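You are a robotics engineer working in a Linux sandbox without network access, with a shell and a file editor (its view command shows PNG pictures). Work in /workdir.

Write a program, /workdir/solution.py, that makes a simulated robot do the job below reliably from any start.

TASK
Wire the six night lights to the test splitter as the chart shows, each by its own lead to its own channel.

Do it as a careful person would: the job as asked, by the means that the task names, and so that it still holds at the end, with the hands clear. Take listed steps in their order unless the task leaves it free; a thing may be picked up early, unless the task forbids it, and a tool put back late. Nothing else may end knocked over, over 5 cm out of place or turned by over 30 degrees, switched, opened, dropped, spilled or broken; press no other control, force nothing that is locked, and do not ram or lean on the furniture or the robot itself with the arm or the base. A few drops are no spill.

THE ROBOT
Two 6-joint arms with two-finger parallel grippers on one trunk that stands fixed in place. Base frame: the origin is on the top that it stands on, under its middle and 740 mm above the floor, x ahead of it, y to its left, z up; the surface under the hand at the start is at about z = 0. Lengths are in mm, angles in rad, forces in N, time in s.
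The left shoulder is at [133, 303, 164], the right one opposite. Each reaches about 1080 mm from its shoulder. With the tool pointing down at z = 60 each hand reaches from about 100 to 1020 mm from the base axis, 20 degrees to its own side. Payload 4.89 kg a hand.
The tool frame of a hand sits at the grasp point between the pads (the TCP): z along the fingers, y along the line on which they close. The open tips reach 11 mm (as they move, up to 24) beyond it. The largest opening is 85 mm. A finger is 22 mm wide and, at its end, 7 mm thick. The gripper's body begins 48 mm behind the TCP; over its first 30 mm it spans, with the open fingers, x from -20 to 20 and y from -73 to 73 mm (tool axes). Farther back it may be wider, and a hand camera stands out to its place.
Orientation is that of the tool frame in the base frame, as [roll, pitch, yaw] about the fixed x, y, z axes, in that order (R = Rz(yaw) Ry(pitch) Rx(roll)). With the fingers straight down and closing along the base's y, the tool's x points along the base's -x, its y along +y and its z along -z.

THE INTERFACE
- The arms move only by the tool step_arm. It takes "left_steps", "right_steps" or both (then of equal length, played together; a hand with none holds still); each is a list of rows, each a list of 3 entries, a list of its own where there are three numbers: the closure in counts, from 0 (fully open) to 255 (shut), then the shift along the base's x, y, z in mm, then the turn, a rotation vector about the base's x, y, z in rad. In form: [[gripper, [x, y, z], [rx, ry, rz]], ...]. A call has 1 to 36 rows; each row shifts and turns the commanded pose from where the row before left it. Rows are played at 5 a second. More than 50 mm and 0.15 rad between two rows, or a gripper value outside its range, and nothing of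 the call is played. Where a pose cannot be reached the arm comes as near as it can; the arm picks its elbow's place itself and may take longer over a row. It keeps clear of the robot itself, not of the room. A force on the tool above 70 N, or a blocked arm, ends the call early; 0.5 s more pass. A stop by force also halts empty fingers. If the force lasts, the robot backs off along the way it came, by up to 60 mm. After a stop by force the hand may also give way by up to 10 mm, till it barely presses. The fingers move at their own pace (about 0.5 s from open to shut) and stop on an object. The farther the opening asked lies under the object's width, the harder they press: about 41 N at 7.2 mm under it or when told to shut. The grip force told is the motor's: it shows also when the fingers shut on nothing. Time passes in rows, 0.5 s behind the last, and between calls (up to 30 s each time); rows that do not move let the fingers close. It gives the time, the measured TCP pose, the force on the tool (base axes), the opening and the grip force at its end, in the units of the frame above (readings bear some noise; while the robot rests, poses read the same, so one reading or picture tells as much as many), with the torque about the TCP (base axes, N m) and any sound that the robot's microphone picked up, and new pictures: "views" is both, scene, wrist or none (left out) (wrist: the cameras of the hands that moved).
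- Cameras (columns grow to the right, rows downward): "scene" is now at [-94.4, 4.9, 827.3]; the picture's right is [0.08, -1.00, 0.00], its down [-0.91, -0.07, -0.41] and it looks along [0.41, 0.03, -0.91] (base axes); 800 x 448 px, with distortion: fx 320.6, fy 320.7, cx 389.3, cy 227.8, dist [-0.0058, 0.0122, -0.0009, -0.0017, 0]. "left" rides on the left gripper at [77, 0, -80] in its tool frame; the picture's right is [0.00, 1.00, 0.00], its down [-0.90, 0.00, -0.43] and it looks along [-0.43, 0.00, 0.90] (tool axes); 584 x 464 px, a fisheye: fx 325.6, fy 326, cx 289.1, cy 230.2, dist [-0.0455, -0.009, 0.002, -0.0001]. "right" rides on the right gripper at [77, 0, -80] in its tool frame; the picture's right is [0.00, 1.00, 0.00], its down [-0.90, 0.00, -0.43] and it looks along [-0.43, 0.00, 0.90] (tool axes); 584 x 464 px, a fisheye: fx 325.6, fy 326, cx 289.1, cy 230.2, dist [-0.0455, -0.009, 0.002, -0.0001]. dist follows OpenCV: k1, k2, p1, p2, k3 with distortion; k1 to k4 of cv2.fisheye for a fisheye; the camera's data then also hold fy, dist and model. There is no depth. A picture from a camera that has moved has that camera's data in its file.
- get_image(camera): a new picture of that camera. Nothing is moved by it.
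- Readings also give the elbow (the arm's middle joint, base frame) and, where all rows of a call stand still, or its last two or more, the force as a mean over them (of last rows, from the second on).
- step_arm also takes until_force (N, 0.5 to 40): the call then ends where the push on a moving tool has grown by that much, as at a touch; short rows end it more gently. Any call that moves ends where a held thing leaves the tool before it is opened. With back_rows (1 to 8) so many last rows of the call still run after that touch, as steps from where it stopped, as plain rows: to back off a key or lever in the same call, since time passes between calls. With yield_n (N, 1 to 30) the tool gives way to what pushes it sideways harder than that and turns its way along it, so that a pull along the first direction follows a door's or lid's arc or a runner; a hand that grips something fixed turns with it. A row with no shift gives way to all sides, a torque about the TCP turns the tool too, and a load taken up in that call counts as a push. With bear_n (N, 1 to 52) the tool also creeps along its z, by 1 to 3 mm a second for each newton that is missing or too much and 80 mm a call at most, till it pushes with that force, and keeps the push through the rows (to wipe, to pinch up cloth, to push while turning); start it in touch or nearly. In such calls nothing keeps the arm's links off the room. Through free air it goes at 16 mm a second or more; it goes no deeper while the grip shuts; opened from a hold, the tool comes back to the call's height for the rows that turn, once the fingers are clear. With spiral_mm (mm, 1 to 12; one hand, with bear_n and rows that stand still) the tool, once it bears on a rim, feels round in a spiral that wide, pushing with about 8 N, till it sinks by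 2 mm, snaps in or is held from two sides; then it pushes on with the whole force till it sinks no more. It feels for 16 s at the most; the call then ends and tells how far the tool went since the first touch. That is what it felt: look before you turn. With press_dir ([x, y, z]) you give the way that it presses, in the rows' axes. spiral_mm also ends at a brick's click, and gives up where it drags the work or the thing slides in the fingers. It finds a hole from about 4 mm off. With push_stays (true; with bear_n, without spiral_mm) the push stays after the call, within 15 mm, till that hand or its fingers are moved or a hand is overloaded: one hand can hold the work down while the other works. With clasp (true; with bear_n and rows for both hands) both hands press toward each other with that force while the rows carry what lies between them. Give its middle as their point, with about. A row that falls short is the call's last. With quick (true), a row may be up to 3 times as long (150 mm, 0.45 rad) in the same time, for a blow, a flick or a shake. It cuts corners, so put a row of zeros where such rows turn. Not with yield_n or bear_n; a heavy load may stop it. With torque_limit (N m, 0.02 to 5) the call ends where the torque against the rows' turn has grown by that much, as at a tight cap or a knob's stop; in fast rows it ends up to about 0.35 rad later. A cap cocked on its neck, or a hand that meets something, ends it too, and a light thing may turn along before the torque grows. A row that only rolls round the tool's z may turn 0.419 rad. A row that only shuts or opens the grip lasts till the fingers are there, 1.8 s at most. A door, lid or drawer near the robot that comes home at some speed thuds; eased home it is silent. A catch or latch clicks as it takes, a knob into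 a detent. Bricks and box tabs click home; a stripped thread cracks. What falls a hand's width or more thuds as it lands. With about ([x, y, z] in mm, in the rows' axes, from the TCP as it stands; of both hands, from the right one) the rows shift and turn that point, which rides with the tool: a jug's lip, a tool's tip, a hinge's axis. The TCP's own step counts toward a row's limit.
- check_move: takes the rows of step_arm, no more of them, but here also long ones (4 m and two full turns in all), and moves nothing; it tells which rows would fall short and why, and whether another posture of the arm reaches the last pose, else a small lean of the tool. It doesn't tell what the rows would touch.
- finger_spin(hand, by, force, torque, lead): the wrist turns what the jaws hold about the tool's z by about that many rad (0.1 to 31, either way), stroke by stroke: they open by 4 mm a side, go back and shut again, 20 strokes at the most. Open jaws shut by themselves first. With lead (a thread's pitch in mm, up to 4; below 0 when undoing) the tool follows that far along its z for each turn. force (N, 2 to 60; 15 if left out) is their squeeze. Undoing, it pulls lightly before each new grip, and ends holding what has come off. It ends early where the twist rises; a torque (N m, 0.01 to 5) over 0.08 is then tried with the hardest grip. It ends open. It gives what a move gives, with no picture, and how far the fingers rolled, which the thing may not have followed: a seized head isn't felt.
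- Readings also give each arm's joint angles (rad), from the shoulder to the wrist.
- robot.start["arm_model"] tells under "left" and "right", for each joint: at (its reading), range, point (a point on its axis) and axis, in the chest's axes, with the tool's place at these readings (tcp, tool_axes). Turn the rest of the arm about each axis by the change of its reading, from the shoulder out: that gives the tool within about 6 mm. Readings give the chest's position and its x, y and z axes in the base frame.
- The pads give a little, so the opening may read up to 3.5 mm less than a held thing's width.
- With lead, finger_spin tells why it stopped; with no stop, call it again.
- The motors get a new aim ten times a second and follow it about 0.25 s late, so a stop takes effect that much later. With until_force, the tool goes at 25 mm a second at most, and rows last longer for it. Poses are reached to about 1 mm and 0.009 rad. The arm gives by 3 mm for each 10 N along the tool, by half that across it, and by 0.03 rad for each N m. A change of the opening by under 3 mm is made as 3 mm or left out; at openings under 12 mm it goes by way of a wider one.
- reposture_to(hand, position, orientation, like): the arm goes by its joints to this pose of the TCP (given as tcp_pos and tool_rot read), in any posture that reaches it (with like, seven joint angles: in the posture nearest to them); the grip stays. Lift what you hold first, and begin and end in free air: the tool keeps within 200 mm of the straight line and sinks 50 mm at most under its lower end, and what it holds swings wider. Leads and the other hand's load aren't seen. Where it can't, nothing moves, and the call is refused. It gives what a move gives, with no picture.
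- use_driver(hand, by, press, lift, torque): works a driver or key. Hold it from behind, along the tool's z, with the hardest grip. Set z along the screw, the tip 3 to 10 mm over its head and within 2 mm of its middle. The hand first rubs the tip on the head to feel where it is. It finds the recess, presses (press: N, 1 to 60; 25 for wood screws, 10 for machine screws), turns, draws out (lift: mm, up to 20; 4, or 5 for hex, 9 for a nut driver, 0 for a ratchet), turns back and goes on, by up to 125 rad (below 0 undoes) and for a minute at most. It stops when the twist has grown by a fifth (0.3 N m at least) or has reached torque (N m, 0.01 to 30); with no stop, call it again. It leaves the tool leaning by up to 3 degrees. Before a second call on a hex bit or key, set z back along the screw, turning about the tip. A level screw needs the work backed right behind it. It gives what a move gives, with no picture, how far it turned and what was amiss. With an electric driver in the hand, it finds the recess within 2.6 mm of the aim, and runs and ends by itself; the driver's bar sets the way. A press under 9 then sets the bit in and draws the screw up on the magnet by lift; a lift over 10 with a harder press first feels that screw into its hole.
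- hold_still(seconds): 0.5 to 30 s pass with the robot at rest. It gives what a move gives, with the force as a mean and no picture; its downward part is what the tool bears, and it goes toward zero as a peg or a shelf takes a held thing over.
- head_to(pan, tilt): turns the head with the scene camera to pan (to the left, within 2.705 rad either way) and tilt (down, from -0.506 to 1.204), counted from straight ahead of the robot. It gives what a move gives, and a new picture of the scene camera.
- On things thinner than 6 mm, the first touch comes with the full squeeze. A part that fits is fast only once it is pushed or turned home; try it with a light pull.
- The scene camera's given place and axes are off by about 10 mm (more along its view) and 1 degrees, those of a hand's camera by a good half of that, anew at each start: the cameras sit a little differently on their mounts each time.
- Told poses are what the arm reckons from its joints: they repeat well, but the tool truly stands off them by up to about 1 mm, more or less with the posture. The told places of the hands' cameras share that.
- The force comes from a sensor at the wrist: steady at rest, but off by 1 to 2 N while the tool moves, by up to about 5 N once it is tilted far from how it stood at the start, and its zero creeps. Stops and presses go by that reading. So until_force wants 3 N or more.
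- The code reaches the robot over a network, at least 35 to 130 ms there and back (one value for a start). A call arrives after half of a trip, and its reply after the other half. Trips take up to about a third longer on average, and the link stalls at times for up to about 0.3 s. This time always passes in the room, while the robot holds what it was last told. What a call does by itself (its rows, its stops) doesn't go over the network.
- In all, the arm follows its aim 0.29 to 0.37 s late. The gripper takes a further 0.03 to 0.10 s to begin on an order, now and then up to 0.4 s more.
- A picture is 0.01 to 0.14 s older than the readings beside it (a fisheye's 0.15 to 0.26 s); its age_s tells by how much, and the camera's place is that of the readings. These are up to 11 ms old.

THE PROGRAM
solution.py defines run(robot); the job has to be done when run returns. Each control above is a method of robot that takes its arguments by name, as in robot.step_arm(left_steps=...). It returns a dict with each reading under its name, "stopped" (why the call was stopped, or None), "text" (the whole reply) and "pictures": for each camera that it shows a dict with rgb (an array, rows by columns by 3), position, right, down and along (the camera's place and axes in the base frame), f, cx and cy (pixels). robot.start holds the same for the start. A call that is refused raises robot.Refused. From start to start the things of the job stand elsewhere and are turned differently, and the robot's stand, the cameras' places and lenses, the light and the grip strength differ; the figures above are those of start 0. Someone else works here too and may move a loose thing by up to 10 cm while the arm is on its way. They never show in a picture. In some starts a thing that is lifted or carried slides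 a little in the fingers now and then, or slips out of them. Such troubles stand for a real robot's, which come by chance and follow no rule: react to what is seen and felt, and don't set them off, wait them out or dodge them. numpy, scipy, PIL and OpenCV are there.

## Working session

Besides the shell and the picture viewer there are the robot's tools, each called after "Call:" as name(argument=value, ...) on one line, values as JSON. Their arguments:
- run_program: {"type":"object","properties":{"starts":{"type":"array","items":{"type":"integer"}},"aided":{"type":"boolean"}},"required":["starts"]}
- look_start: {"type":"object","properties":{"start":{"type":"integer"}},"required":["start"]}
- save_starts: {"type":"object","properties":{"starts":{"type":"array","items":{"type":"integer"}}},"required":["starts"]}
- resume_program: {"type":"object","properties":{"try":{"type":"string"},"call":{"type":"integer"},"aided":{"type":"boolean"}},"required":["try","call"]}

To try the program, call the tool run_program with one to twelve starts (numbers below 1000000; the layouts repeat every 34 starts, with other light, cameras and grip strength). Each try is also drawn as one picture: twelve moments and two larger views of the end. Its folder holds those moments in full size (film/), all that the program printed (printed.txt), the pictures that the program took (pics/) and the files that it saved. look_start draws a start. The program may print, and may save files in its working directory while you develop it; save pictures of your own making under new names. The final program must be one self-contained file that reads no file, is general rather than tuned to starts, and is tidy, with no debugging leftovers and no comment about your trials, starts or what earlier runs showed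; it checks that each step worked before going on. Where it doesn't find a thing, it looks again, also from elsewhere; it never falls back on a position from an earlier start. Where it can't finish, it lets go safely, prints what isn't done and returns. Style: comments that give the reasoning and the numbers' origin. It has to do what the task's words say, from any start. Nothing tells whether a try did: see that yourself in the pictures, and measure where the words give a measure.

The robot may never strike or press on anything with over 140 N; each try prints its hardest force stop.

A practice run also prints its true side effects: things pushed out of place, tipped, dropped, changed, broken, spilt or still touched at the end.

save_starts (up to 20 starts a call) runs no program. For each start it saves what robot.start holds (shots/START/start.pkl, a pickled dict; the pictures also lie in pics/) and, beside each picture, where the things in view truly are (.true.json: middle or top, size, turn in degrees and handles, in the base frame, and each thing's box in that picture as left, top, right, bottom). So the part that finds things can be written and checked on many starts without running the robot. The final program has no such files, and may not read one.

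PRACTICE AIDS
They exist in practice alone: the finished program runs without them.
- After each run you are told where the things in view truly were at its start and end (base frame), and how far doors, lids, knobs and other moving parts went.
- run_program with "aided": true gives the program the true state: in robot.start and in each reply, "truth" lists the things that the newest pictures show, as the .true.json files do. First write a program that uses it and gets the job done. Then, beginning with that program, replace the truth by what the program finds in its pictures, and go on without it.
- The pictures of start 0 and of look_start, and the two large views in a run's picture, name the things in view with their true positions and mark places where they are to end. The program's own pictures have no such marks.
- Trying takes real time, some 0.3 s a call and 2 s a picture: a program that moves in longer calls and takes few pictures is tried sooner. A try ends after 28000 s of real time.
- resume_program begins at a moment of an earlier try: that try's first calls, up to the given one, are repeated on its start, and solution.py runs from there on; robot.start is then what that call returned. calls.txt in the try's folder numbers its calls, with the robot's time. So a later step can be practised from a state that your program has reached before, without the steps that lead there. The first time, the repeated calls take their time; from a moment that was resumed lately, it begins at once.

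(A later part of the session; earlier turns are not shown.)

```bash
cd /workdir && python tools/sum.py 041_start370 | cut -c1-330
```

```text
#11 973s L2 <right red flat ->2 at [216.8 252.2  25.5] yaw -63 tilt 0 c 0.0> w10.8 inhand[ 1.8 -0.6 17.4] tilt89
    977s PRINT the red plug in the fingers is on edge
#26 993s L2 <right red flat ->2 at [227.1 258.4  25.5] yaw -61 tilt 0 c 2.5> w11.2 inhand[ 1.2  0.2 16.5] tilt88
    1018s PRINT the red plug in the fingers is on edge
#44 1033s L2 <right red flat ->2 at [214.4 248.8  25.5] yaw 14 tilt 0 c 10.0> w17.2 inhand[-2.8 -0.7 19.3] tilt90 ~wz25.2/24.8 ~wz31.2/17.2 ~Pz24.7/16.8 ~wz25.4/16.8 |12:3.7 |19:7.1 |27:9.0* |32:9.1
#72 1105s L4 <right red flat ->2 at [214.4 248.8  25.5] yaw 14 tilt 0 c 10.0> w7.6
#80 1118s L1 <right red flat ->2 at [214.4 248.8  25.5] yaw 14 tilt 0 c 10.0> w11.6
#89 1135s L1 <right red flat ->2 at [214.4 248.8  25.5] yaw 14 tilt 0 c 10.0> w2.4
#96 1147s L1 <right red flat ->2 at [214.4 248.8  25.5] yaw 14 tilt 0 c 10.0> w11.6
#104 1163s L1 <right red flat ->2 at [214.4 248.8  25.5] yaw 14 tilt 0 c 10.0> w11.6
#129 1216s L8 <left yellow flat ->4 at [426.6  84.4  52.5] yaw -2 tilt 0 c 14.0 land [ 227. -110.] tc2.6> w17.2 inhand[-4.8 -0.3 23.1] tilt90
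    1218s #130 1218.0s move<pull_out l [406.2  85.   55.9] F[0.5 0.9 0.7] w17.2 HEARD pop
    1255s PRINT the left arm was stopped: stopped in row 12 (left hand): the force on the tool changed by as much as was asked; the commanded pose now lies on the row's line, as far along as the tool got
#147 1268s L2 <left yellow flat ->4 at [324.4  92.   25.5] yaw -10 tilt 0 c 0.0 land [ 227. -110.] tc2.6> w20.0 inhand[-0.5  0.  16. ] tilt90 ~wz26./25.2 ~wz31./13.2S!! ~Pz24.4/15.6 ~wz24.5/10.8
    1288s PRINT the fingers are 10.8 mm apart, not square on the yellow lead
#169 1304s L2 <left yellow flat ->4 at [324.7 133.4  25.5] yaw -5 tilt 0 c 0.0 land [ 227. -110.] tc2.6> w19.2 inhand[-1.2 -0.1 15.5] tilt90 ~wz25.5/25.6 ~wz31.8/16.0 ~Pz24.5/13.2 ~wz24.6/10.8
    1325s PRINT the fingers are 10.8 mm apart, not square on the yellow lead
#191 1340s L2 <left yellow flat ->4 at [321.7  83.7  25.5] yaw -9 tilt 0 c 2.5 land [ 227. -110.] tc2.6> w19.2 inhand[-1.  -0.4 15.7] tilt90 ~wz25.6/24.4 ~wz31.3/15.6 ~Pz24.6/13.2
    1349s #196 1348.7s press<press_flat l [321.7  84.   24.7] F[-0.2  1.4  0.7] w12.0 STOP !!stopped in row 1 (left hand): the held thing left the tool; the commanded pose is now the measured one ~wz24.7/10.8
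    1359s PRINT the fingers are 10.8 mm apart, not square on the yellow lead
#213 1372s L2 <left yellow flat ->4 at [320.7  83.8  25.5] yaw -10 tilt 0 c 10.0 land [ 227. -110.] tc2.6> w19.2 inhand[-0.8 -0.5 16.1] tilt90 ~wz26.1/24.4 ~wz31.1/14.8 ~Pz24.6/15.2 ~wz24.5/10.8
    1390s PRINT the fingers are 10.8 mm apart, not square on the yellow lead
#235 1406s L2 <left yellow flat ->4 at [321.9  84.   25.5] yaw -9 tilt 0 c 22.5 land [ 227. -110.] tc2.6> w19.6 inhand[-0.6  0.1 14.9] tilt90 ~wz24.9/24.8 ~wz31.2/14.8 ~Pz24.4/15.2 ~wz24.6/10.8
    1424s PRINT the fingers are 10.8 mm apart, not square on the yellow lead
#257 1439s L2 <left yellow flat ->4 at [321.9  83.7  25.5] yaw -9 tilt 0 c 40.0 land [ 227. -110.] tc2.6> w19.2 inhand[-1.1 -0.2 16. ] tilt90 ~wz25.9/24.8 ~wz30.7/14.8 ~Pz24.6/14.8 ~wz25.2/10.8
    1457s PRINT the fingers are 10.8 mm apart, not square on the yellow lead
#279 1474s L2 <left yellow cord-round ->None at [273.1  67.8  22.7] yaw 47 tilt 0 c 43.5 land [208. 284.] tc4.8> w2.0
    1507s PRINT the left arm was stopped: stopped in row 11 (left hand): the force on the tool changed by as much as was asked; the commanded pose now lies on the row's line, as far along as the tool got
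#296 1522s L2 <left yellow flat ->4 at [316.1  56.4  25.5] yaw 57 tilt 0 c 0.4 land [ 227. -110.] tc2.6> w20.0 inhand[-4.1  0.4 15.8] tilt90 ~wz24.8/25.2 ~wz35.3/15.2S!! ~Pz24.6/15.2 ~wz24.5/10.8
    1542s PRINT the fingers are 10.8 mm apart, not square on the yellow lead
#318 1558s L2 <left yellow cord-flat ->None at [302.2   6.   22.7] yaw 344 tilt 0 c 50.6 land [219. -82.] tc2.7> w1.6
    1558s PRINT CAP
    1558s PRINT Not done: the yellow lead's flat plug, the yellow lead's round plug.
```

```bash
cd /workdir; ls; ls src tools old runs | head -150; wc -l src/*.py
```

```text
old
pics
runs
shots
solution.py
src
start0
tools
v
old:
a_head.py
b_rail.py
c_mount.py
d_sockets.py
e_chart.py
f_mat.py
final_032.py
final_037.py
m_arm.py
n_holds.py
p_job.py
solution_014.py
solution_016.py
v13
v14
v16
v17
v18
v19
v20
v21
z_dev.py

runs:
003_start0
004_start0
005_start0
006_start0
007_start0
008_start13
008_start16
008_start2
008_start26
008_start5
008_start7
009_start0
010_start0
010_start13
010_start2
010_start26
010_start5
010_start7
011_start0
011_start13
011_start5
012_start13
013_start0
013_start11
013_start13
013_start16
013_start2
013_start25
013_start26
013_start30
013_start5
013_start7
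014_start1
014_start12
014_start13
014_start14
014_start17
014_start23
014_start25
014_start3
014_start30
014_start32
014_start4
014_start9
015_start4
016_start14
016_start3
016_start35
016_start38
016_start41
016_start43
016_start47
016_start51
016_start57
016_start59
016_start64
016_start66
017_start14
018_start38
019_start11
019_start12
019_start13
019_start14
019_start35
019_start38
019_start43
019_start51
019_start57
019_start59
019_start64
019_start7
020_start64
021_start64
022_start64
023_start64
024_start102
024_start104
024_start105
024_start107
024_start108
024_start110
024_start112
024_start117
024_start118
024_start120
024_start121
024_start134
030_start102
031_start102
031_start122
031_start123
031_start124
031_start126
031_start128
031_start129
031_start130
031_start131
031_start133
031_start134
031_start277
032_start340
032_start341
032_start342
032_start343
032_start344
032_start345
032_start346
032_start347
032_start348
032_start349
032_start350
032_start351
033_start341
034_start341
035_start341
036_start347
037_start352
037_start353
037_start354
037_start355
037_start356
037_start357
037_start358
037_start359
037_start363
  140 src/a_head.py
   29 src/b_rail.py
   57 src/c_mount.py
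   65 src/d_sockets.py
   47 src/e_chart.py
  203 src/f_mat.py
  204 src/m_arm.py
  142 src/n_holds.py
  245 src/o_bench.py
  453 src/p_job.py
   97 src/z_dev.py
 1682 total
```

```bash
cd /workdir; cat src/p_job.py
```

```text
STAGE_GAPS = (12.0, 24.0)  # from this far off, the socket shows past the held plug's tip
# Aims about a socket's middle: sideways, up, and degrees of leaning back.  The arm lands about 0.5 mm
# off, anew each time.  A flat plug finds its way from 1 mm sideways, 1.5 mm in height and 8 degrees.
# One that lay on a cord sits high; one whose tail was raised points down, its tip 1.8 mm lower per 10 degrees.
SEARCH = ((0, 0, 0), (0, 0, 0), (0, 1.8, 10), (0, -1.8, 0), (0, 1.8, 0), (1.2, 0, 0), (-1.2, 0, 0), (0, 3.6, 20),
          (0, -3.6, 0), (0, 3.6, 0), (0, -5.4, 0))
FIRM = 32                  # most plugs go in with 17 to 32 N
FIRMEST = 40               # the most that until_force takes; the stop comes some 5 N later
MAX_STEPS = 80             # twelve do the job if nothing is in the way


class Job:
    def __init__(self, robot):
        self.robot = robot
        self.arms = [Arm(robot, "left"), Arm(robot, "right")]
        self.bench, self.rail, self.focus = None, None, -70.0     # focus: the u at which the work goes on
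        self.slips, self.inspected = set(), False
        self.presses, self.on_edge = collections.Counter(), collections.Counter()

    def give_way_to(self, arm):
        for other in self.arms:
            if other is not arm:
                other.park()

    def look_from(self, arm, target):
        """Take this arm's open hand to a pose for a picture; None if it can't go."""
        self.give_way_to(arm)
        way = arm.way_to(target)
        if not arm.can_reach(*way):
            return None
        arm.set_opening(FULL_OPENING)
        arm.parked = False
        arm.move(*way, look=True)
        return arm.view()

    def get_bearings(self):
        """Read the chart and find the rail with the head, then measure the rail with a hand."""
        for arm in self.arms:
            arm.park()
        chart = None
        for pan, tilt in ((0.45, 1.05), (0.0, 1.05), (0.8, 0.95), (-0.4, 1.05)):
            view = View(self.robot.head_to(pan=pan, tilt=tilt)["pictures"]["scene"])
            rough = find_rail(view)
            chart = chart or read_chart(view, rough)
            if not chart:
                continue
            # Leaning back, the hand sees the sockets past its fingertips from well before the face.
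            for u, arm in itertools.product((0, -90, -180, 120), self.arms[::-1]):
                target = pose(rough.point(u, 70, 115), rough.yaw, np.radians(20))
                close = arm.may_reach(target, 10) and self.look_from(arm, target)
                self.rail = close and fit_rail(close, rough)
                if self.rail:
                    self.bench = Bench(self.arms, self.rail, chart)
                    return
        raise Setback("the rail and its chart weren't found")

    def scan(self, arm, target):
        """Bring the mat up to date from this pose; False if the arm can't go there."""
        view = arm.may_reach(target) and self.look_from(arm, target)
        if view:
            self.bench.mat = Mat(view, self.rail, arm.finger_tips(), self.bench.mat)
            arm.dazzled |= self.bench.mat.dazzled
        return bool(view)

    def survey(self, colours, most):
        """Look from high up, from the focus outward, till a plug of each of these leads is known."""
        stations = [(abs(u - self.focus) + 500 * arm.parked + 2000 * arm.dazzled + 2 * (d - 100), arm,
                     pose(self.rail.point(u, d, 280), self.rail.yaw, np.radians(-15)))
                    for u, d in ((-200, 100), (-70, 100), (70, 100), (220, 100), (-150, 220), (150, 220))
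                    for arm in self.arms]
        for _, arm, target in sorted(stations, key=lambda station: station[0]):
            if self.scan(arm, target):
                for colour in colours:
                    self.bench.update_plugs(colour)
                most -= 1
                if most == 0 or all(self.bench.plugs[colour] for colour in colours):
                    return

    def plan(self, colour, loyalty, failed):
        """The best hold on this lead that its arm really reaches, with the way on from there.

        loyalty favours the hold that the hand is over already; failed gathers those out of reach.
        """
        bench = self.bench

        @functools.cache
        def tracks(arm, socket):
            """A lead is laid whenever its other plug is loose; else None stands for the straight way."""
            far, end = bench.far_socket(socket), socket_pose(self.rail, socket, 0.0)
            return [None] if far in bench.seated else bench.tracks(arm, colour, end, far)

        def laying(arm, socket):
            return min([track.cost - 4 if track else 0 for track in tracks(arm, socket)[:1]] + [15])

        def cost(hold):
            """A lead that is only moved now still has to be laid later, by either arm."""
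            layers, socket = self.arms if hold.socket is None else [hold.arm], bench.socket(colour, hold.spot.kind)
            way = 18 if hold.drags else min(laying(arm, socket) for arm in layers)
            return hold.cost + way - loyalty * hold.is_under_hand()

        for hold in sorted(bench.holds(colour), key=cost):
            if len(failed) < 60 and not any(map(hold.is_like, failed)):
                if self.find_way(hold, [None] if hold.drags or hold.socket is None else tracks(hold.arm, hold.socket)):
                    return hold
                failed.append(hold)
        raise Setback(f"no hold on the {colour} lead is in reach")

    def find_way(self, hold, tracks):
        """Settle the hold's way: to its socket by one of these tracks, or to a free place."""
        arm, bench, spot = hold.arm, self.bench, hold.spot
        self.give_way_to(arm)
        taking = [*arm.way_to(hold.hover), hold.pose, at_height(hold.pose, CARRY_Z)]
        if not arm.can_reach(*taking):
            return False
        if hold.socket is None:
            far, ends = bench.far_socket(bench.socket(hold.colour, spot.kind)), bench.free_places(hold)[:9:2]
            choices = [([end], track) for end in ends if far not in bench.seated
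                       for track in bench.tracks(arm, hold.colour, end, far)[:1]] + [([end], None) for end in ends]
        else:
            gap = STAGE_GAPS[0] + TIP_END - BODY_HALF + norm(spot.point - spot.plug.centre)
            ends = [socket_pose(self.rail, hold.socket, hold.tilt, gap) for gap in (gap, -6)]
            choices = [(ends, track) for track in tracks[:5] + tracks[5:30:5]]     # the best few are much alike
        for ends, track in choices:
            arrival = at_height(ends[0], ARRIVAL_Z)
            if track:
                lift = [arm.within_reach(at_height(hold.pose, z)) for z in (220, 350, HANG_Z)] + track.poses(arm)[:1]
            else:                                 # a leaning hand passes its own base best upright
                middle = (arm.unwind(taking[-1]) + arm.unwind(arrival)) / 2
                lift = [arm.within_reach(middle * [1, 1, 1, 1, 0])] if hold.tilt else []
            if arm.can_reach(*taking, *lift, *(track.poses(arm)[2::2] if track else []), arrival, *ends):
                hold.lift, hold.track, hold.end = lift, track, ends[-1]
                return True
        return False

    def close_in(self, colour):
        """Someone may move a lead meanwhile, so a hold on it counts only once seen from right over it."""
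        bench, failed = self.bench, []
        if not bench.plugs[colour]:
            self.survey([colour], 4)
        hold = self.plan(colour, 0, failed)
        for look in range(5):
            if hold.socket in bench.seated:
                self.look_from(hold.arm, hold.hover)
                return hold
            if not self.scan(hold.arm, hold.hover):
                break
            self.focus = self.rail.local(hold.spot.point)[0]
            bench.plugs[colour] = bench.find_plugs(colour)
            if hold.spot.plug and not bench.plugs[colour]:
                self.survey([colour], 3)
            hold = self.plan(colour, 2 + 4 * look, failed)
            if hold.is_under_hand():
                return hold
        raise Setback(f"no hold on the {colour} lead was confirmed")

    def advance(self, hold):
        """One step on a lead: put a plug in, or lay the lead where that can be done."""
        arm, bench = hold.arm, self.bench
        self.take(hold)
        bench.fast.discard(hold.socket)
        if not hold.spot.plug or arm.width < SLEEVE_WIDTH + 1:
            hold.check()
        elif hold.socket not in bench.seated:
            felt = hold.kind_in_hand()
            if felt not in (None, hold.spot.kind):
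                bench.felt[hold.colour].append((hold.spot.plug.centre, "round" if felt == "round" else "flat"))
                if felt == "on edge":
                    self.on_edge[hold.colour] += 1
                    if self.on_edge[hold.colour] % 2 or not self.bend_flat(hold):
                        self.topple(hold)
                raise Setback(f"the {hold.colour} plug in the fingers is {felt}")
            if bench.misses[hold.colour] or not felt:
                self.press_flat(hold)
        bench.forget(hold.colour)
        try:
            hold.check()                          # a plug that still sits askew is taken to a free place
            if hold.socket is not None:
                hold.note_tip()
            if hold.socket in bench.seated:
                self.pull_out(hold)
            self.carry(hold, at_height(arm.pose(), CARRY_Z), *hold.lift)
            if hold.track:
                hold.check()
                bench.landings[hold.colour].append(hold.track.points[-1])
                self.focus = self.rail.local(hold.track.points[-1])[0]
                arm.move(*hold.track.poses(arm)[1:], step=30)
            if hold.socket is None:
                self.set_down(hold, hold.end)
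            else:
                self.plug_in(hold)
        except Setback:
            if arm.is_shut() and hold.socket not in bench.seated:
                self.set_down(hold)
            raise

    @staticmethod
    def take(hold):
        arm = hold.arm
        arm.set_opening(hold.spot.opening)
        # The fingers narrow on the way.  Cords may hang in the air up to the sockets' height.
        arm.move(at_height(hold.pose, CARRY_Z), at_height(hold.pose, hold.pose[2] + 26), step=20)
        arm.feel(hold.pose, 6, 5)
        if arm.point[2] > hold.pose[2] + 3.5:
            raise Setback("a finger came down on something")
        arm.work_fingers(0)

    @staticmethod
    def press_flat(hold):
        """Take a plug anew that a kinked cord may have propped up at its tail or on one side.

        Held lightly and too high, it turns level against the table with some 15 N, and the pads slide
        down it with 25 N.  The arm gives by 9 mm under that, and the pads have 2 mm left to the table.
        On a round plug they must begin below its axis, or they wedge on it; the firmest push would then
        make them jump past it and strike the table.
        """
        arm = hold.arm
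        extra, force = (6, FIRMEST) if hold.spot.kind == "flat" else (3, FIRM)
        arm.work_fingers(hold.spot.opening)
        arm.move(at_height(hold.pose, hold.pose[2] + extra))
        arm.work_fingers(hold.spot.width - 2)
        arm.press(-UP, extra + 2 + 9, force)
        if arm.point[2] > hold.pose[2] + 2.5:     # they have stuck, too high for a sound hold
            arm.work_fingers(hold.spot.opening)
            arm.feel(hold.pose, 6, 5)
        arm.work_fingers(0)

    def topple(self, hold):
        """Brush the top of a flat plug that stands on its edge.  A twisted cord lets it fall to one side only."""
        arm, side = hold.arm, (-1) ** (self.on_edge[hold.colour] // 2)
        arm.work_fingers(arm.width + 8)
        arm.move(arm.shifted(12 * UP))
        arm.feel(arm.shifted(20 * side * beside(hold.spot.yaw)), 5, 4)

    def bend_flat(self, hold):
        """Reshape a cord that keeps its flat plug on edge; False unless the other plug is in to pull against.

        A cord keeps its bends, and the one nearest to a plug lies flat on the table.  Drawn upward with
        4 N, less than pulls a plug out, it loses old bends and gets a new one in the held plug's plane.
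        """
        arm, far = hold.arm, self.bench.socket(hold.colour, "round")
        anchor = self.rail.point(SOCKET_U[far], SEATED_LENGTH, SOCKET_Z)
        outward = (hold.spot.point - anchor) * [1, 1, 0]
        grip = grip_pose(anchor + TAIL_BACK * heading(hold.spot.yaw), hold.spot.yaw, 0.0)
        for slope in np.radians([84, 70, 55]) if far in self.bench.seated else ():
            way = np.array([*(np.sin(slope) * UP + np.cos(slope) * outward / norm(outward)), 0, 0])
            lift, slack, taut = at_height(hold.pose, CARRY_Z), grip + (CORD_LENGTH - 65) * way, grip + CORD_LENGTH * way
            if arm.may_reach(slack) and arm.may_reach(taut) and arm.can_reach(lift, slack, taut):
                self.bench.forget(hold.colour)
                arm.move(lift, step=35)
                if not arm.feel(slack, 6, 35):
                    arm.feel(taut, 4, 2)
                # Let go from 20 mm up, or the table would press the new bend out again.
                arm.move(lift, at_height(hold.pose, hold.pose[2] + 20), step=30)
                arm.work_fingers(arm.width + 16)
                return True
        return False

    def carry(self, hold, *targets):
        """Move with a lead in hand, and stop if it is caught on another."""
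        try:
            hold.arm.move(*targets, step=35, until_force=self.bench.pull_limit(hold.colour))
        except Setback:
            self.bench.hooked.add(hold.colour)
            raise

    def pull_out(self, hold):
        arm, pops = hold.arm, hold.arm.heard["pop"]
        arm.move(arm.shifted(-20 * heading(self.rail.yaw)), step=5)
        if arm.width < MORE_THAN_CORD:
            raise Setback("the fingers slid off a seated plug")
        self.bench.note_empty(hold.socket)
        arm.heard["pop"] = pops

    def set_down(self, hold, target=None):
        """Lay the held end at the target or a free place; if the cord holds the hand back, where it came from."""
        arm = hold.arm
        if target is None:
            target = (self.bench.free_places(hold) or [hold.origin])[0]
        try:
            self.carry(hold, at_height(arm.pose(), max(arm.point[2], ARRIVAL_Z)), at_height(target, ARRIVAL_Z))
        except Setback:
            target = hold.origin
            arm.move(at_height(target, min(arm.point[2], ARRIVAL_Z)), step=20)
        arm.move(at_height(target, target[2] + 20), step=35)
        arm.feel(target, 5, 5)
        arm.work_fingers(arm.width + 16)          # wide enough for a plug that lies askew to drop free
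        self.let_go(arm)

    @staticmethod
    def let_go(arm):
        """Open by 2.5 mm a side, which the next plug in the splitter leaves room for, and rise."""
        if arm.is_shut():
            arm.work_fingers(max(arm.width + 5.5, 14))
        arm.rise(HOVER_Z)

    def sight_socket(self, hold):
        """Bring the held plug before its socket and tell where the mouth is, as seen from there."""
        arm, rail = hold.arm, self.rail
        mouth = rail.point(SOCKET_U[hold.socket], 0, SOCKET_Z)
        stages = [hold.tip_at(mouth - gap * heading(rail.yaw), rail.yaw) for gap in STAGE_GAPS]
        # Coming straight down close to the face, the fingers stay inside the neighbours' cords.
        self.carry(hold, at_height(stages[0], ARRIVAL_Z))
        hold.check()
        for stage, gap in zip(stages, STAGE_GAPS):
            if arm.feel(stage, 8, 5, look=True) and arm.point[2] > stage[2] + 3:
                raise Setback("something lies before the socket")
            seen = find_socket(arm.view(), rail, hold.socket, gap / 2)
            if seen is not None:
                rail.settle({hold.socket: (seen, 0.1)})
                return seen
        return mouth

    def plug_in(self, hold):
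        """Push the held plug in till it snaps, and let go.  If it won't go in, the hand ends clear of the socket."""
        arm, mouth = hold.arm, self.sight_socket(hold)
        yaw, ahead, snaps = self.rail.yaw, heading(self.rail.yaw), arm.heard["snap"]

        def depth():
            return (arm.point + arm.axes.apply(hold.tip) - mouth) @ ahead

        def push(force, **options):
            arm.push(yaw, max(TIP_END - BODY_HALF - depth(), 0), force, **options)
            return arm.heard["snap"] > snaps

        def is_in_mouth():
            """The socket then keeps the tip from moving sideways."""
            before = arm.pose()
            caught = arm.feel(arm.shifted(3 * beside(yaw)), 4, 0.6)
            arm.move(before)
            return caught

        for side, up, lean in SEARCH:
            hold.check()
            aim = hold.tip_at(mouth + side * beside(yaw) + up * UP - 5 * ahead, yaw, np.radians(lean))
            if arm.feel(aim, 6, 3):               # a finger has met the next plug's shoulder: go over it
                arm.move(arm.shifted(-2 * ahead), arm.shifted(10 * UP - 2 * ahead), at_height(aim, aim[2] + 10), step=8)
                arm.feel(aim, 8, 3)
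            # Giving way sideways finds the mouth, but under a hard push it would cock the plug.
            home = push(12, yield_n=2) or push(19) or depth() > 1.5 and push(27)
            started = home or depth() > 0 and is_in_mouth()
            home = home or started and push(FIRMEST)
            if home:                              # the snap comes up to 2 mm before the body meets the face
                push(FIRM)
            # A plug that misses or is cocked stops the hand within 3 mm.  If the hand went on without a snap,
            # the plug has turned in the fingers; if it does so twice, the pads slide before it is home.
            slipped = depth() > 4.5
            if home or started and slipped and hold.socket in self.slips:
                self.bench.note_plug(hold.socket, home)
                self.presses[hold.socket], self.inspected = 0, False
                self.let_go(arm)
                return
            arm.move(arm.shifted(-max(depth() + 8, 2) * ahead), step=8)
            if slipped:
                self.slips.add(hold.socket)
                break
        raise Setback(f"the {hold.colour} {hold.spot.kind} plug didn't go in")

    def press_home(self, socket):
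        """Take a plug in doubt by its sleeve, which tells if it is there, and push on its shoulders."""
        bench = self.bench
        self.presses[socket] += 1
        holds = [bench.seated_hold(arm, socket, by_sleeve=True)
                 for arm in self.by_turn() if serves(arm, self.rail, socket)]
        hold = next((hold for hold in holds if self.look_from(hold.arm, hold.hover)), None)
        if hold is None:
            raise Setback("a plug in doubt is out of reach")
        arm, snaps = hold.arm, hold.arm.heard["snap"]
        self.take(hold)
        if arm.width < MORE_THAN_CORD:
            bench.note_empty(socket)
        else:
            arm.push(self.rail.yaw, TIP_END - BODY_HALF + 4, FIRMEST)
            bench.note_plug(socket, arm.heard["snap"] > snaps or socket in bench.snapped)
            if socket not in bench.fast:          # it is jammed: begin anew
                self.pull_out(hold)
                self.set_down(hold)
                return
        arm.work_fingers(hold.spot.opening)
        self.let_go(arm)

    def by_turn(self):
        """The arms, the one at work first unless its camera is dazzled."""
        return sorted(self.arms, key=lambda arm: (arm.dazzled, arm.parked))

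    def inspect(self):
        """Look down on the sockets.  A plug that doesn't show is in doubt; after a pop that this
        doesn't explain, all are."""
        bench, missing = self.bench, set()
        for u in sorted((LIGHT_U[1], 0, LIGHT_U[4]), key=lambda u: u * np.sign(-self.focus)):
            near = {socket for socket in bench.seated if abs(SOCKET_U[socket] - u) < 100}
            station = pose(self.rail.point(u, -10, 200), self.rail.yaw, np.radians(-15))
            if near and any(self.scan(arm, station) for arm in self.by_turn()):
                missing |= {socket for socket in near if not bench.mat.filled(bench.colours[socket], socket)}
        popped = sum(arm.heard.pop("pop", 0) for arm in self.arms)
        bench.fast -= bench.seated if popped > len(missing) else missing
        self.inspected = True

    def wire(self):
        """One step on the lead whose turn it is."""
        bench, hold = self.bench, None
        self.survey(bench.unfinished(), 3)
        colour, seated = bench.next_lead(), len(bench.seated)
        try:
            hold = self.close_in(colour)
            self.advance(hold)
        except Setback:
            bench.misses[colour].append(hold and hold.spot.point)
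            raise
        if len(bench.seated) == seated:           # moving a lead, or laying it again, mustn't become a habit either
            bench.misses[colour].append(hold.spot.point)

    def step(self):
        """Do what is most pressing; False when nothing is left."""
        bench = self.bench
        doubtful = bench and [socket for socket in bench.seated - bench.fast if self.presses[socket] < 3]
        if not bench:
            self.get_bearings()
        elif doubtful:
            self.press_home(doubtful[0])
        elif any(arm.heard["pop"] for arm in self.arms) or not (bench.unfinished() or self.inspected):
            self.inspect()
        elif bench.unfinished():
            self.wire()
        else:
            return False
        return True

    def free_hands(self):
        for arm in self.arms:
            try:
                self.let_go(arm)
            except Setback as setback:
                print(f"The {arm.hand} hand isn't clear: {setback}.")

    def report(self):
        if not self.bench:
            print("Not done: no lead is wired.")
            return
        left = [f"the {colour} lead's {kind} plug" for colour, sockets in self.bench.chart.items()
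                for kind, socket in zip(KINDS, sockets) if socket not in self.bench.fast]
        print(f"Not done: {', '.join(left)}." if left else "All six lights are wired.")


def run(robot):
    job = Job(robot)
    for _ in range(MAX_STEPS):
        try:
            if not job.step():
                break
        except (Setback, robot.Refused, ValueError) as setback:   # the last: a picture that leaves nothing to fit
            print(f"Trying again: {setback}.")
            job.free_hands()
    job.report()
```

```bash
cd /workdir; cat src/a_head.py src/f_mat.py
```

```text
"""Wire six night lights to the test splitter as the chart shows.

The head camera finds the rail with the splitter and reads the chart.  Then, lead by lead, a hand
takes one plug, lifts the lead clear of the heap, lays it out again so that the other plug lands
in the open, and pushes the held plug in till it snaps.  The other plug follows.  Where no plug
can go straight to its socket, the lead is first moved by a plug or by its cord.  At the end all
twelve sockets are looked at once more.

Lengths are in mm, forces in N and angles in rad, in the base frame unless said otherwise.
The sizes of the rail, the plugs and the fingers were measured in hand-camera pictures.
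"""
import collections
import copy
import functools
import itertools

import cv2
import numpy as np
from scipy import ndimage
from scipy.optimize import least_squares, linear_sum_assignment
from scipy.spatial.transform import Rotation

# The rail, in its own frame: u runs to the left from the splitter's middle and d from the
# sockets' common front face toward the robot.
PORT_U = 31.0 * (2.5 - np.arange(6))             # channels 1 to 6
LIGHT_U = np.array([338.0, 245.0, 152.0, -152.0, -245.0, -338.0])
SOCKET_U, SOCKET_Z = np.concatenate([PORT_U, LIGHT_U]), 33.0
RAIL_HALF, RAIL_TOP = 382.0, 57.0                # the splitter is the rail's highest block
OTHER_WORK_U = -RAIL_HALF - 10                   # someone else's things stand to the right of this
FIGURE_D, FIGURE_TOP = -36.0, 130.0              # the lights' flat figures stand behind the face

# A plug, along its axis from the middle of its body.
BODY_HALF, TIP_END, SLEEVE_END = 13.5, 22.5, -23.5
PLUG_WIDTH = {"flat": 17.0, "round": 12.0}
PLUG_HEIGHT = {"flat": 11.0, "round": 12.0}
SLEEVE_WIDTH, CORD_RADIUS, CORD_LENGTH = 8.0, 2.0, 385.0

# The fingers.  Nearly shut, their tips reach farthest beyond the TCP.
FINGER_HALF, FINGER_THICK, FINGER_REACH, FULL_OPENING = 11.0, 7.0, 23.7, 85.0
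EMPTY, MORE_THAN_CORD = 0.9, 5.0                 # they read 0 on nothing, 1 to 3 mm on a cord, 6 on a sleeve

UP = np.array([0.0, 0.0, 1.0])


def heading(yaw):
    return np.array([np.cos(yaw), np.sin(yaw), 0.0])


def beside(yaw):
    return np.array([-np.sin(yaw), np.cos(yaw), 0.0])


def wrap(angle):
    return (angle + np.pi) % (2 * np.pi) - np.pi


def norm(vectors):
    return np.linalg.norm(vectors, axis=-1)


def ramp(values, low, high):
    return np.clip((values - low) / (high - low), 0, 1)


def sample(image, pixels):
    """Bilinear values of a float image at an array of (column, row) pairs."""
    pixels = np.asarray(pixels, np.float32)
    flat = pixels.reshape(-1, 2)
    grid = np.resize(flat, (len(flat) // 1024 + 1, 1024, 2))     # remap wants sides under 32767
    values = cv2.remap(image, grid[..., 0], grid[..., 1], cv2.INTER_LINEAR)
    return values.reshape(-1, *image.shape[2:])[:len(flat)].reshape(pixels.shape[:-1] + image.shape[2:])


class View:
    """A picture with its camera; mount is the correction (shift, turn) in the camera's axes."""

    def __init__(self, picture, mount=np.zeros(6)):
        self.picture = picture
        self.rgb = np.asarray(picture["rgb"], np.float32)
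        told = np.column_stack([picture[key] for key in ("right", "down", "along")])
        self.position = np.asarray(picture["position"], float) + told @ mount[:3]
        self.axes = told @ Rotation.from_rotvec(mount[3:]).as_matrix()
        self.focus = np.array([picture["f"], picture.get("fy", picture["f"])])
        self.centre = np.array([picture["cx"], picture["cy"]])
        self.dist = np.asarray(picture.get("dist", np.zeros(5)), float)
        self.fisheye = picture.get("model") == "fisheye"

    def project(self, points):
        x, y, z = np.moveaxis((np.asarray(points, float) - self.position) @ self.axes, -1, 0)
        k = self.dist
        if self.fisheye:
            radius = np.maximum(np.hypot(x, y), 1e-9)
            angle = np.minimum(np.arctan2(radius, z), 1.5)       # the lens formula folds back beyond
            square = angle * angle
            scale = angle * (1 + square * (k[0] + square * (k[1] + square * (k[2] + square * k[3])))) / radius
            x, y = x * scale, y * scale
        else:
            x, y = x / np.maximum(z, 1.0), y / np.maximum(z, 1.0)
            square = x * x + y * y
            scale = 1 + square * (k[0] + square * (k[1] + square * k[4]))
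            x, y = (x * scale + 2 * k[2] * x * y + k[3] * (square + 2 * x * x),
                    y * scale + 2 * k[3] * x * y + k[2] * (square + 2 * y * y))
        return np.stack([x, y], -1) * self.focus + self.centre

    def colours(self, points):
        return sample(self.rgb, self.project(points))

    def slide_to_height(self, points, z):
        """Where the lines of sight through these points reach the height z."""
        rays = np.asarray(points, float) - self.position
        return self.position + rays * ((z - self.position[2]) / rays[..., 2:])


class Rail:
    """The rail's place: the middle of the splitter's front foot, and the way into the sockets."""

    def __init__(self, x, y, yaw):
        self.origin, self.yaw, self.sightings = np.array([x, y, 0.0]), yaw, {}

    def point(self, u, d, z):
        u, d, z = (np.asarray(value, float)[..., None] for value in (u, d, z))
        return self.origin + u * beside(self.yaw) - d * heading(self.yaw) + z * UP

    def local(self, points):
        offset = np.asarray(points, float) - self.origin
        return offset @ beside(self.yaw), -offset @ heading(self.yaw)

    def moved(self, u, d, turn=0.0):
        return Rail(*self.point(u, d, 0)[:2], self.yaw + turn)

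    def settle(self, sightings):
        """Fit the rail to all sockets seen so far; new ones come as {socket: (place, its likely error)}."""
        self.sightings.update(sightings)
        places, errors = map(np.array, zip(*self.sightings.values()))
        along = SOCKET_U[list(self.sightings)]
        *self.origin[:2], self.yaw = least_squares(
            lambda trial: ((Rail(*trial).point(along, 0, SOCKET_Z) - places) / errors[:, None]).ravel(),
            [*self.origin[:2], self.yaw], loss="soft_l1").x


MAT_U, MAT_D = np.arange(-450.0, 530.0), np.arange(0.0, 440.0)    # all that a lead can be pushed to
PLUG_Z = 6.0              # the axis of a plug that lies on the table
# What a lead adds to the mat's log(red / green) and log(blue / green); shadows change neither.
TINTS = {"red": (0.75, -0.12), "yellow": (0.22, -0.8), "green": (-0.45, -0.45), "blue": (-0.27, 0.35)}


def cells(rail, points):
    """Points as (column, row) of the unrolled mat."""
    u, d = rail.local(points)
    return np.stack([u - MAT_U[0], d - MAT_D[0]], -1)


def paint(canvas, corners):
    """Fill the convex hull of some (column, row) points, to a sixteenth of a pixel."""
    hull = cv2.convexHull(np.round(np.asarray(corners) * 16).astype(np.int32))
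    return cv2.fillConvexPoly(canvas, hull, 1, cv2.LINE_8, 4)


def prism(centre, yaw, back, front, width, height, rounded):
    """The corners of a level box or cylinder that runs from back to front along yaw."""
    angles = np.arange(12) * np.pi / 6
    ring = np.stack([np.cos(angles), np.sin(angles)], 1) if rounded else np.array([[1, 1], [1, -1], [-1, -1], [-1, 1]])
    ring = ring[:, :1] * beside(yaw) * width / 2 + ring[:, 1:] * UP * height / 2
    return centre + np.concatenate([ring + back * heading(yaw), ring + front * heading(yaw)])


def plug_parts(kind, centre, yaw):
    """Body, sleeve with the cord's first 5 mm, and metal tip."""
    rounded = kind == "round"
    return (prism(centre, yaw, -BODY_HALF, BODY_HALF, PLUG_WIDTH[kind], PLUG_HEIGHT[kind], rounded),
            np.concatenate([prism(centre, yaw, -BODY_HALF, -BODY_HALF, SLEEVE_WIDTH, SLEEVE_WIDTH, True),
                            prism(centre, yaw, SLEEVE_END - 5, SLEEVE_END, 4, 4, True)]),
            prism(centre, yaw, BODY_HALF, TIP_END, *((5.5, 5.5) if rounded else (13, 5)), rounded))


def between_rims(share):
    """Glare pales a flat plug's top, which is 15 mm wide inside its rims."""
    return cv2.morphologyEx(share, cv2.MORPH_CLOSE, cv2.getStructuringElement(cv2.MORPH_ELLIPSE, (17, 17)))


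def sharp_edged(share, light):
    """Less the parts that fade out softly, as light between two shadows does.  A lead's edge is 4 % a mm or more."""
    parts, _ = ndimage.label(share > 0.3, np.ones((3, 3)))
    rim = (parts > 0) & ~ndimage.binary_erosion(parts)
    votes = np.sign(ndimage.gaussian_gradient_magnitude(light, 1.0) - 0.03) * rim
    return share * (np.bincount(parts.ravel(), votes.ravel()) >= 0)[parts]


class Plug:
    """score tells how well its outline fits; flatness, how much better as a flat plug than as a round one."""

    def __init__(self, kind, centre, yaw, score=1.0):
        self.kind, self.centre, self.yaw, self.score, self.flatness = kind, centre, yaw, score, 0.0

    def lies_like(self, other):
        return norm(self.centre - other.centre) < 8 and abs(wrap(self.yaw - other.yaw)) < 0.3


class Mat:
    """The table before the rail as one hand picture shows it, unrolled at 1 mm a pixel.

    shares[colour] tells how much of each pixel is that lead.  What the picture doesn't show is
    taken from an earlier mat, if one is given.
    """

    def __init__(self, view, rail, finger_tips, earlier=None):
        self.view, self.rail = view, rail
        points = rail.point(MAT_U[None], MAT_D[:, None], PLUG_Z)
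        pixels = view.project(points)
        tips = view.project(finger_tips)
        between = np.abs(pixels[..., 0] - tips[:, 0].mean()) < 0.36 * np.ptp(tips[:, 0])
        self.seen = ((pixels > 2).all(-1) & (pixels[..., 0] < view.rgb.shape[1] - 3)
                     & (norm(pixels - view.centre) < 0.94 * view.focus[0])       # the fisheye's bright circle
                     & (pixels[..., 1] < tips[:, 1].min() - 5 + 90 * between)
                     & (norm(points - view.position) < 1.9 * view.position[2])   # steeper than 32 degrees
                     & (MAT_D[:, None] > 5))
        planes = log_colour(sample(view.rgb, pixels))
        coarse, known = planes[::4, ::4], self.seen[::4, ::4, None].astype(np.float32)
        blur = functools.partial(ndimage.gaussian_filter, sigma=(6, 6, 0))
        filler = blur(coarse * known) / (blur(known) + 1e-9)
        # Over 52 mm, three plugs' widths, the median is the bare mat with its shadows.
        bare = cv2.resize(ndimage.median_filter(np.where(known, coarse, filler), (13, 13, 1)), self.seen.shape[::-1])
        light, tint = (planes - bare)[..., 0], (planes - bare)[..., 1:]
        strength = norm(tint)
        self.shares = {}
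        for colour, typical in TINTS.items():
            along = tint @ typical / norm(typical)
            share = ramp(along / norm(typical), 0.2, 0.6) * ramp(along / (strength + 1e-6), 0.8, 0.9)
            self.shares[colour] = np.maximum(share, between_rims(share) * ramp(along / norm(typical), 0.2, 0.35))
        # Black and white are greys: a little warmer than the bluish mat, and darker or lighter.
        grey = 1 - ramp(cv2.dilate(strength, np.ones((3, 3))), 0.24, 0.34)
        warmth = np.clip(cv2.GaussianBlur(tint[..., 0] - tint[..., 1], (0, 0), 1.0), -0.2, 0.15)
        black = grey * ramp(2 * warmth - light, 0.35, 0.7) * ramp(-light, 0.1, 0.2)
        paled = between_rims(black) * grey * ramp(warmth, 0.08, 0.14) * ramp(-light, -0.1, 0)
        self.shares["black"] = np.maximum(black, paled)
        headroom = np.clip((np.log(261) - bare[..., 0]) / 0.4, 0.4, 1)           # white clips on a bright mat
        white = grey * ramp((2 * warmth + light) / headroom, 0.17, 0.37) * ramp(light, -0.08, 0.02)
        self.shares["white"] = sharp_edged(white * (1 - paled) * self.seen, planes[..., 0])
        # Where the mat itself clips, the white lead vanishes and the others grow thin.
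        clipped = bare[..., 0] > np.log(256)
        self.dazzled = np.sum(clipped & self.seen) > 0.5 * np.sum(self.seen)
        blind = ~self.seen | clipped & self.dazzled
        for colour, share in self.shares.items():
            kept = blind * earlier.shares[colour] if earlier else 0
            self.shares[colour] = np.float32(np.maximum(share * self.seen, kept))
        self.known = self.seen | (earlier.known if earlier else False)
        # Anything under 3 mm wide or 70 square mm is a halo, a speck or a shadow's edge, not a cord.
        clutter = cv2.morphologyEx(np.max(list(self.shares.values()), axis=0), cv2.MORPH_OPEN,
                                   cv2.getStructuringElement(cv2.MORPH_CROSS, (3, 3)))
        parts, _ = ndimage.label(clutter > 0.3, np.ones((3, 3)))
        self.clutter = clutter * (np.bincount(parts.ravel())[parts] > 70)

    def outline(self, corners):
        """The cells in which these points of the room show."""
        return cells(self.rail, self.view.slide_to_height(corners, PLUG_Z))

    def match(self, colour, kind, centre, yaw, reach):
        """The best fit of a plug's outline at this yaw, within reach of centre: score, place."""
        size = 36
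        corner = np.floor(cells(self.rail, centre)) - size
        fine = [paint(np.zeros((6 * size,) * 2, np.float32), (self.outline(part) - corner) * 3 + 1)
                for part in plug_parts(kind, centre, yaw)]
        body, sleeve, tip = (cv2.resize(part, (2 * size,) * 2, interpolation=cv2.INTER_AREA) for part in fine)
        shape = np.maximum(body, sleeve)
        near = cv2.dilate(np.maximum(shape, tip), cv2.getStructuringElement(cv2.MORPH_ELLIPSE, (9, 9)))
        weights = np.where(shape > 0, 2 * shape - 1, -near)
        if colour not in TINTS:                   # the tip's metal may look black or white
            weights *= 1 - 0.9 * tip * (1 - shape)
        patch = cv2.warpAffine(self.shares[colour], np.column_stack([np.eye(2), reach - corner]),
                               (2 * (size + reach),) * 2)
        gain = cv2.matchTemplate(patch, weights, cv2.TM_CCORR)
        # What the outline holds, less what lies around it and less half of what it lacks.
        score = (gain + 0.5 * cv2.matchTemplate(patch - 1, shape, cv2.TM_CCORR)) / shape.sum()
        row, column = np.array(ndimage.center_of_mass(np.maximum(score - score.max() + 0.03, 0))) - reach
        return score.max(), centre + column * beside(self.rail.yaw) - row * heading(self.rail.yaw)

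    def plugs(self, colour):
        """All that looks like a plug of this colour, the best first."""
        thick = cv2.GaussianBlur(self.shares[colour], (0, 0), 5.0)
        found = []
        while len(found) < 5 and thick.max() > 0.45:              # a cord alone reaches about 0.33
            row, column = np.unravel_index(thick.argmax(), thick.shape)
            centre = self.rail.point(MAT_U[column], MAT_D[row], PLUG_Z)
            fits = []
            for kind in PLUG_WIDTH:
                score, place, yaw = max(((*self.match(colour, kind, centre, yaw, 10), yaw)
                                         for yaw in np.radians(np.arange(0, 360, 12))), key=lambda fit: fit[0])
                turns = yaw + np.radians(np.arange(-10, 11, 2))
                scores = np.array([self.match(colour, kind, place, turn, 3)[0] for turn in turns])
                yaw = np.average(turns, weights=np.maximum(scores - scores.max() + 0.02, 0))
                score, place = self.match(colour, kind, place, yaw, 3)
                fits.append(Plug(kind, place, wrap(yaw), score))
            found.append(max(fits, key=lambda plug: plug.score))
            found[-1].flatness = fits[0].score - fits[1].score
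            cv2.circle(thick, (int(column), int(row)), 7, 0, -1)
            thick *= 1 - paint(np.zeros_like(thick), self.outline(
                prism(found[-1].centre, found[-1].yaw, SLEEVE_END, TIP_END, PLUG_WIDTH[found[-1].kind] + 4, 12, False)))
        return sorted(found, key=lambda plug: -plug.score)

    def strands(self, colour):
        """Points about 8 mm apart on the bare stretches of a cord, each with the cord's yaw there."""
        share = self.shares[colour]
        parts, _ = ndimage.label(cv2.GaussianBlur(share, (0, 0), 1.0) > 0.35)
        rows, mixed, columns = (ndimage.gaussian_filter(share, 2.0, order=order) for order in ((2, 0), (1, 1), (0, 2)))
        # A 4 mm ridge curves by -0.12 across and not at all along; a plug is flat on top.
        spread = np.hypot(columns - rows, 2 * mixed)
        ridge = np.where((np.bincount(parts.ravel())[parts] > 150) & (parts > 0)
                         & (cv2.GaussianBlur(share, (0, 0), 5.0) < 0.4), spread - rows - columns, 0) / 2
        found = []
        while ridge.max() > 0.07 and len(found) < 60:
            row, column = np.unravel_index(ridge.argmax(), ridge.shape)
            cv2.circle(ridge, (int(column), int(row)), 8, 0, -1)
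            slope = np.arctan2(2 * mixed[row, column], columns[row, column] - rows[row, column]) / 2
            found.append((self.view.slide_to_height(self.rail.point(MAT_U[column], MAT_D[row], PLUG_Z), CORD_RADIUS),
                          self.rail.yaw + np.pi / 2 + slope))
        return found

    def distance(self, colours):
        """Each cell's distance from these leads."""
        leads = np.minimum(sum(self.shares[colour] for colour in colours), self.clutter)
        return cv2.distanceTransform((leads < 0.5).astype(np.uint8), cv2.DIST_L2, 3)

    def room(self, colour):
        """Each cell's distance from the other leads; unseen ones count as half good."""
        room = self.distance(set(self.shares) - {colour})
        return np.where(self.known, room, np.minimum(room, 25))

    def filled(self, colour, socket):
        """Whether this colour shows where the sleeve of a plug in this socket would.

        The bodies stand so close that a black one is hard to tell from the shade between them.
        """
        points = self.rail.point(SOCKET_U[socket] + np.arange(-5, 6), np.arange(30, 44)[:, None], SOCKET_Z)
        return sample(self.shares[colour], self.outline(points)).max(1).mean() > 0.6

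    def in_the_way(self, point, yaw, width, opening):
        """The area of lead under two fingers that come down beside a thing, and close on it."""
        along, across = np.mgrid[-FINGER_HALF - 1:FINGER_HALF + 1.1, width / 2 + 2.5:opening / 2 + FINGER_THICK + 1.1]
        return sum(np.sum(sample(self.clutter, cells(self.rail, point + along[..., None] * heading(yaw)
                                                     + side * across[..., None] * beside(yaw))) > 0.5)
                   for side in (1, -1))
```

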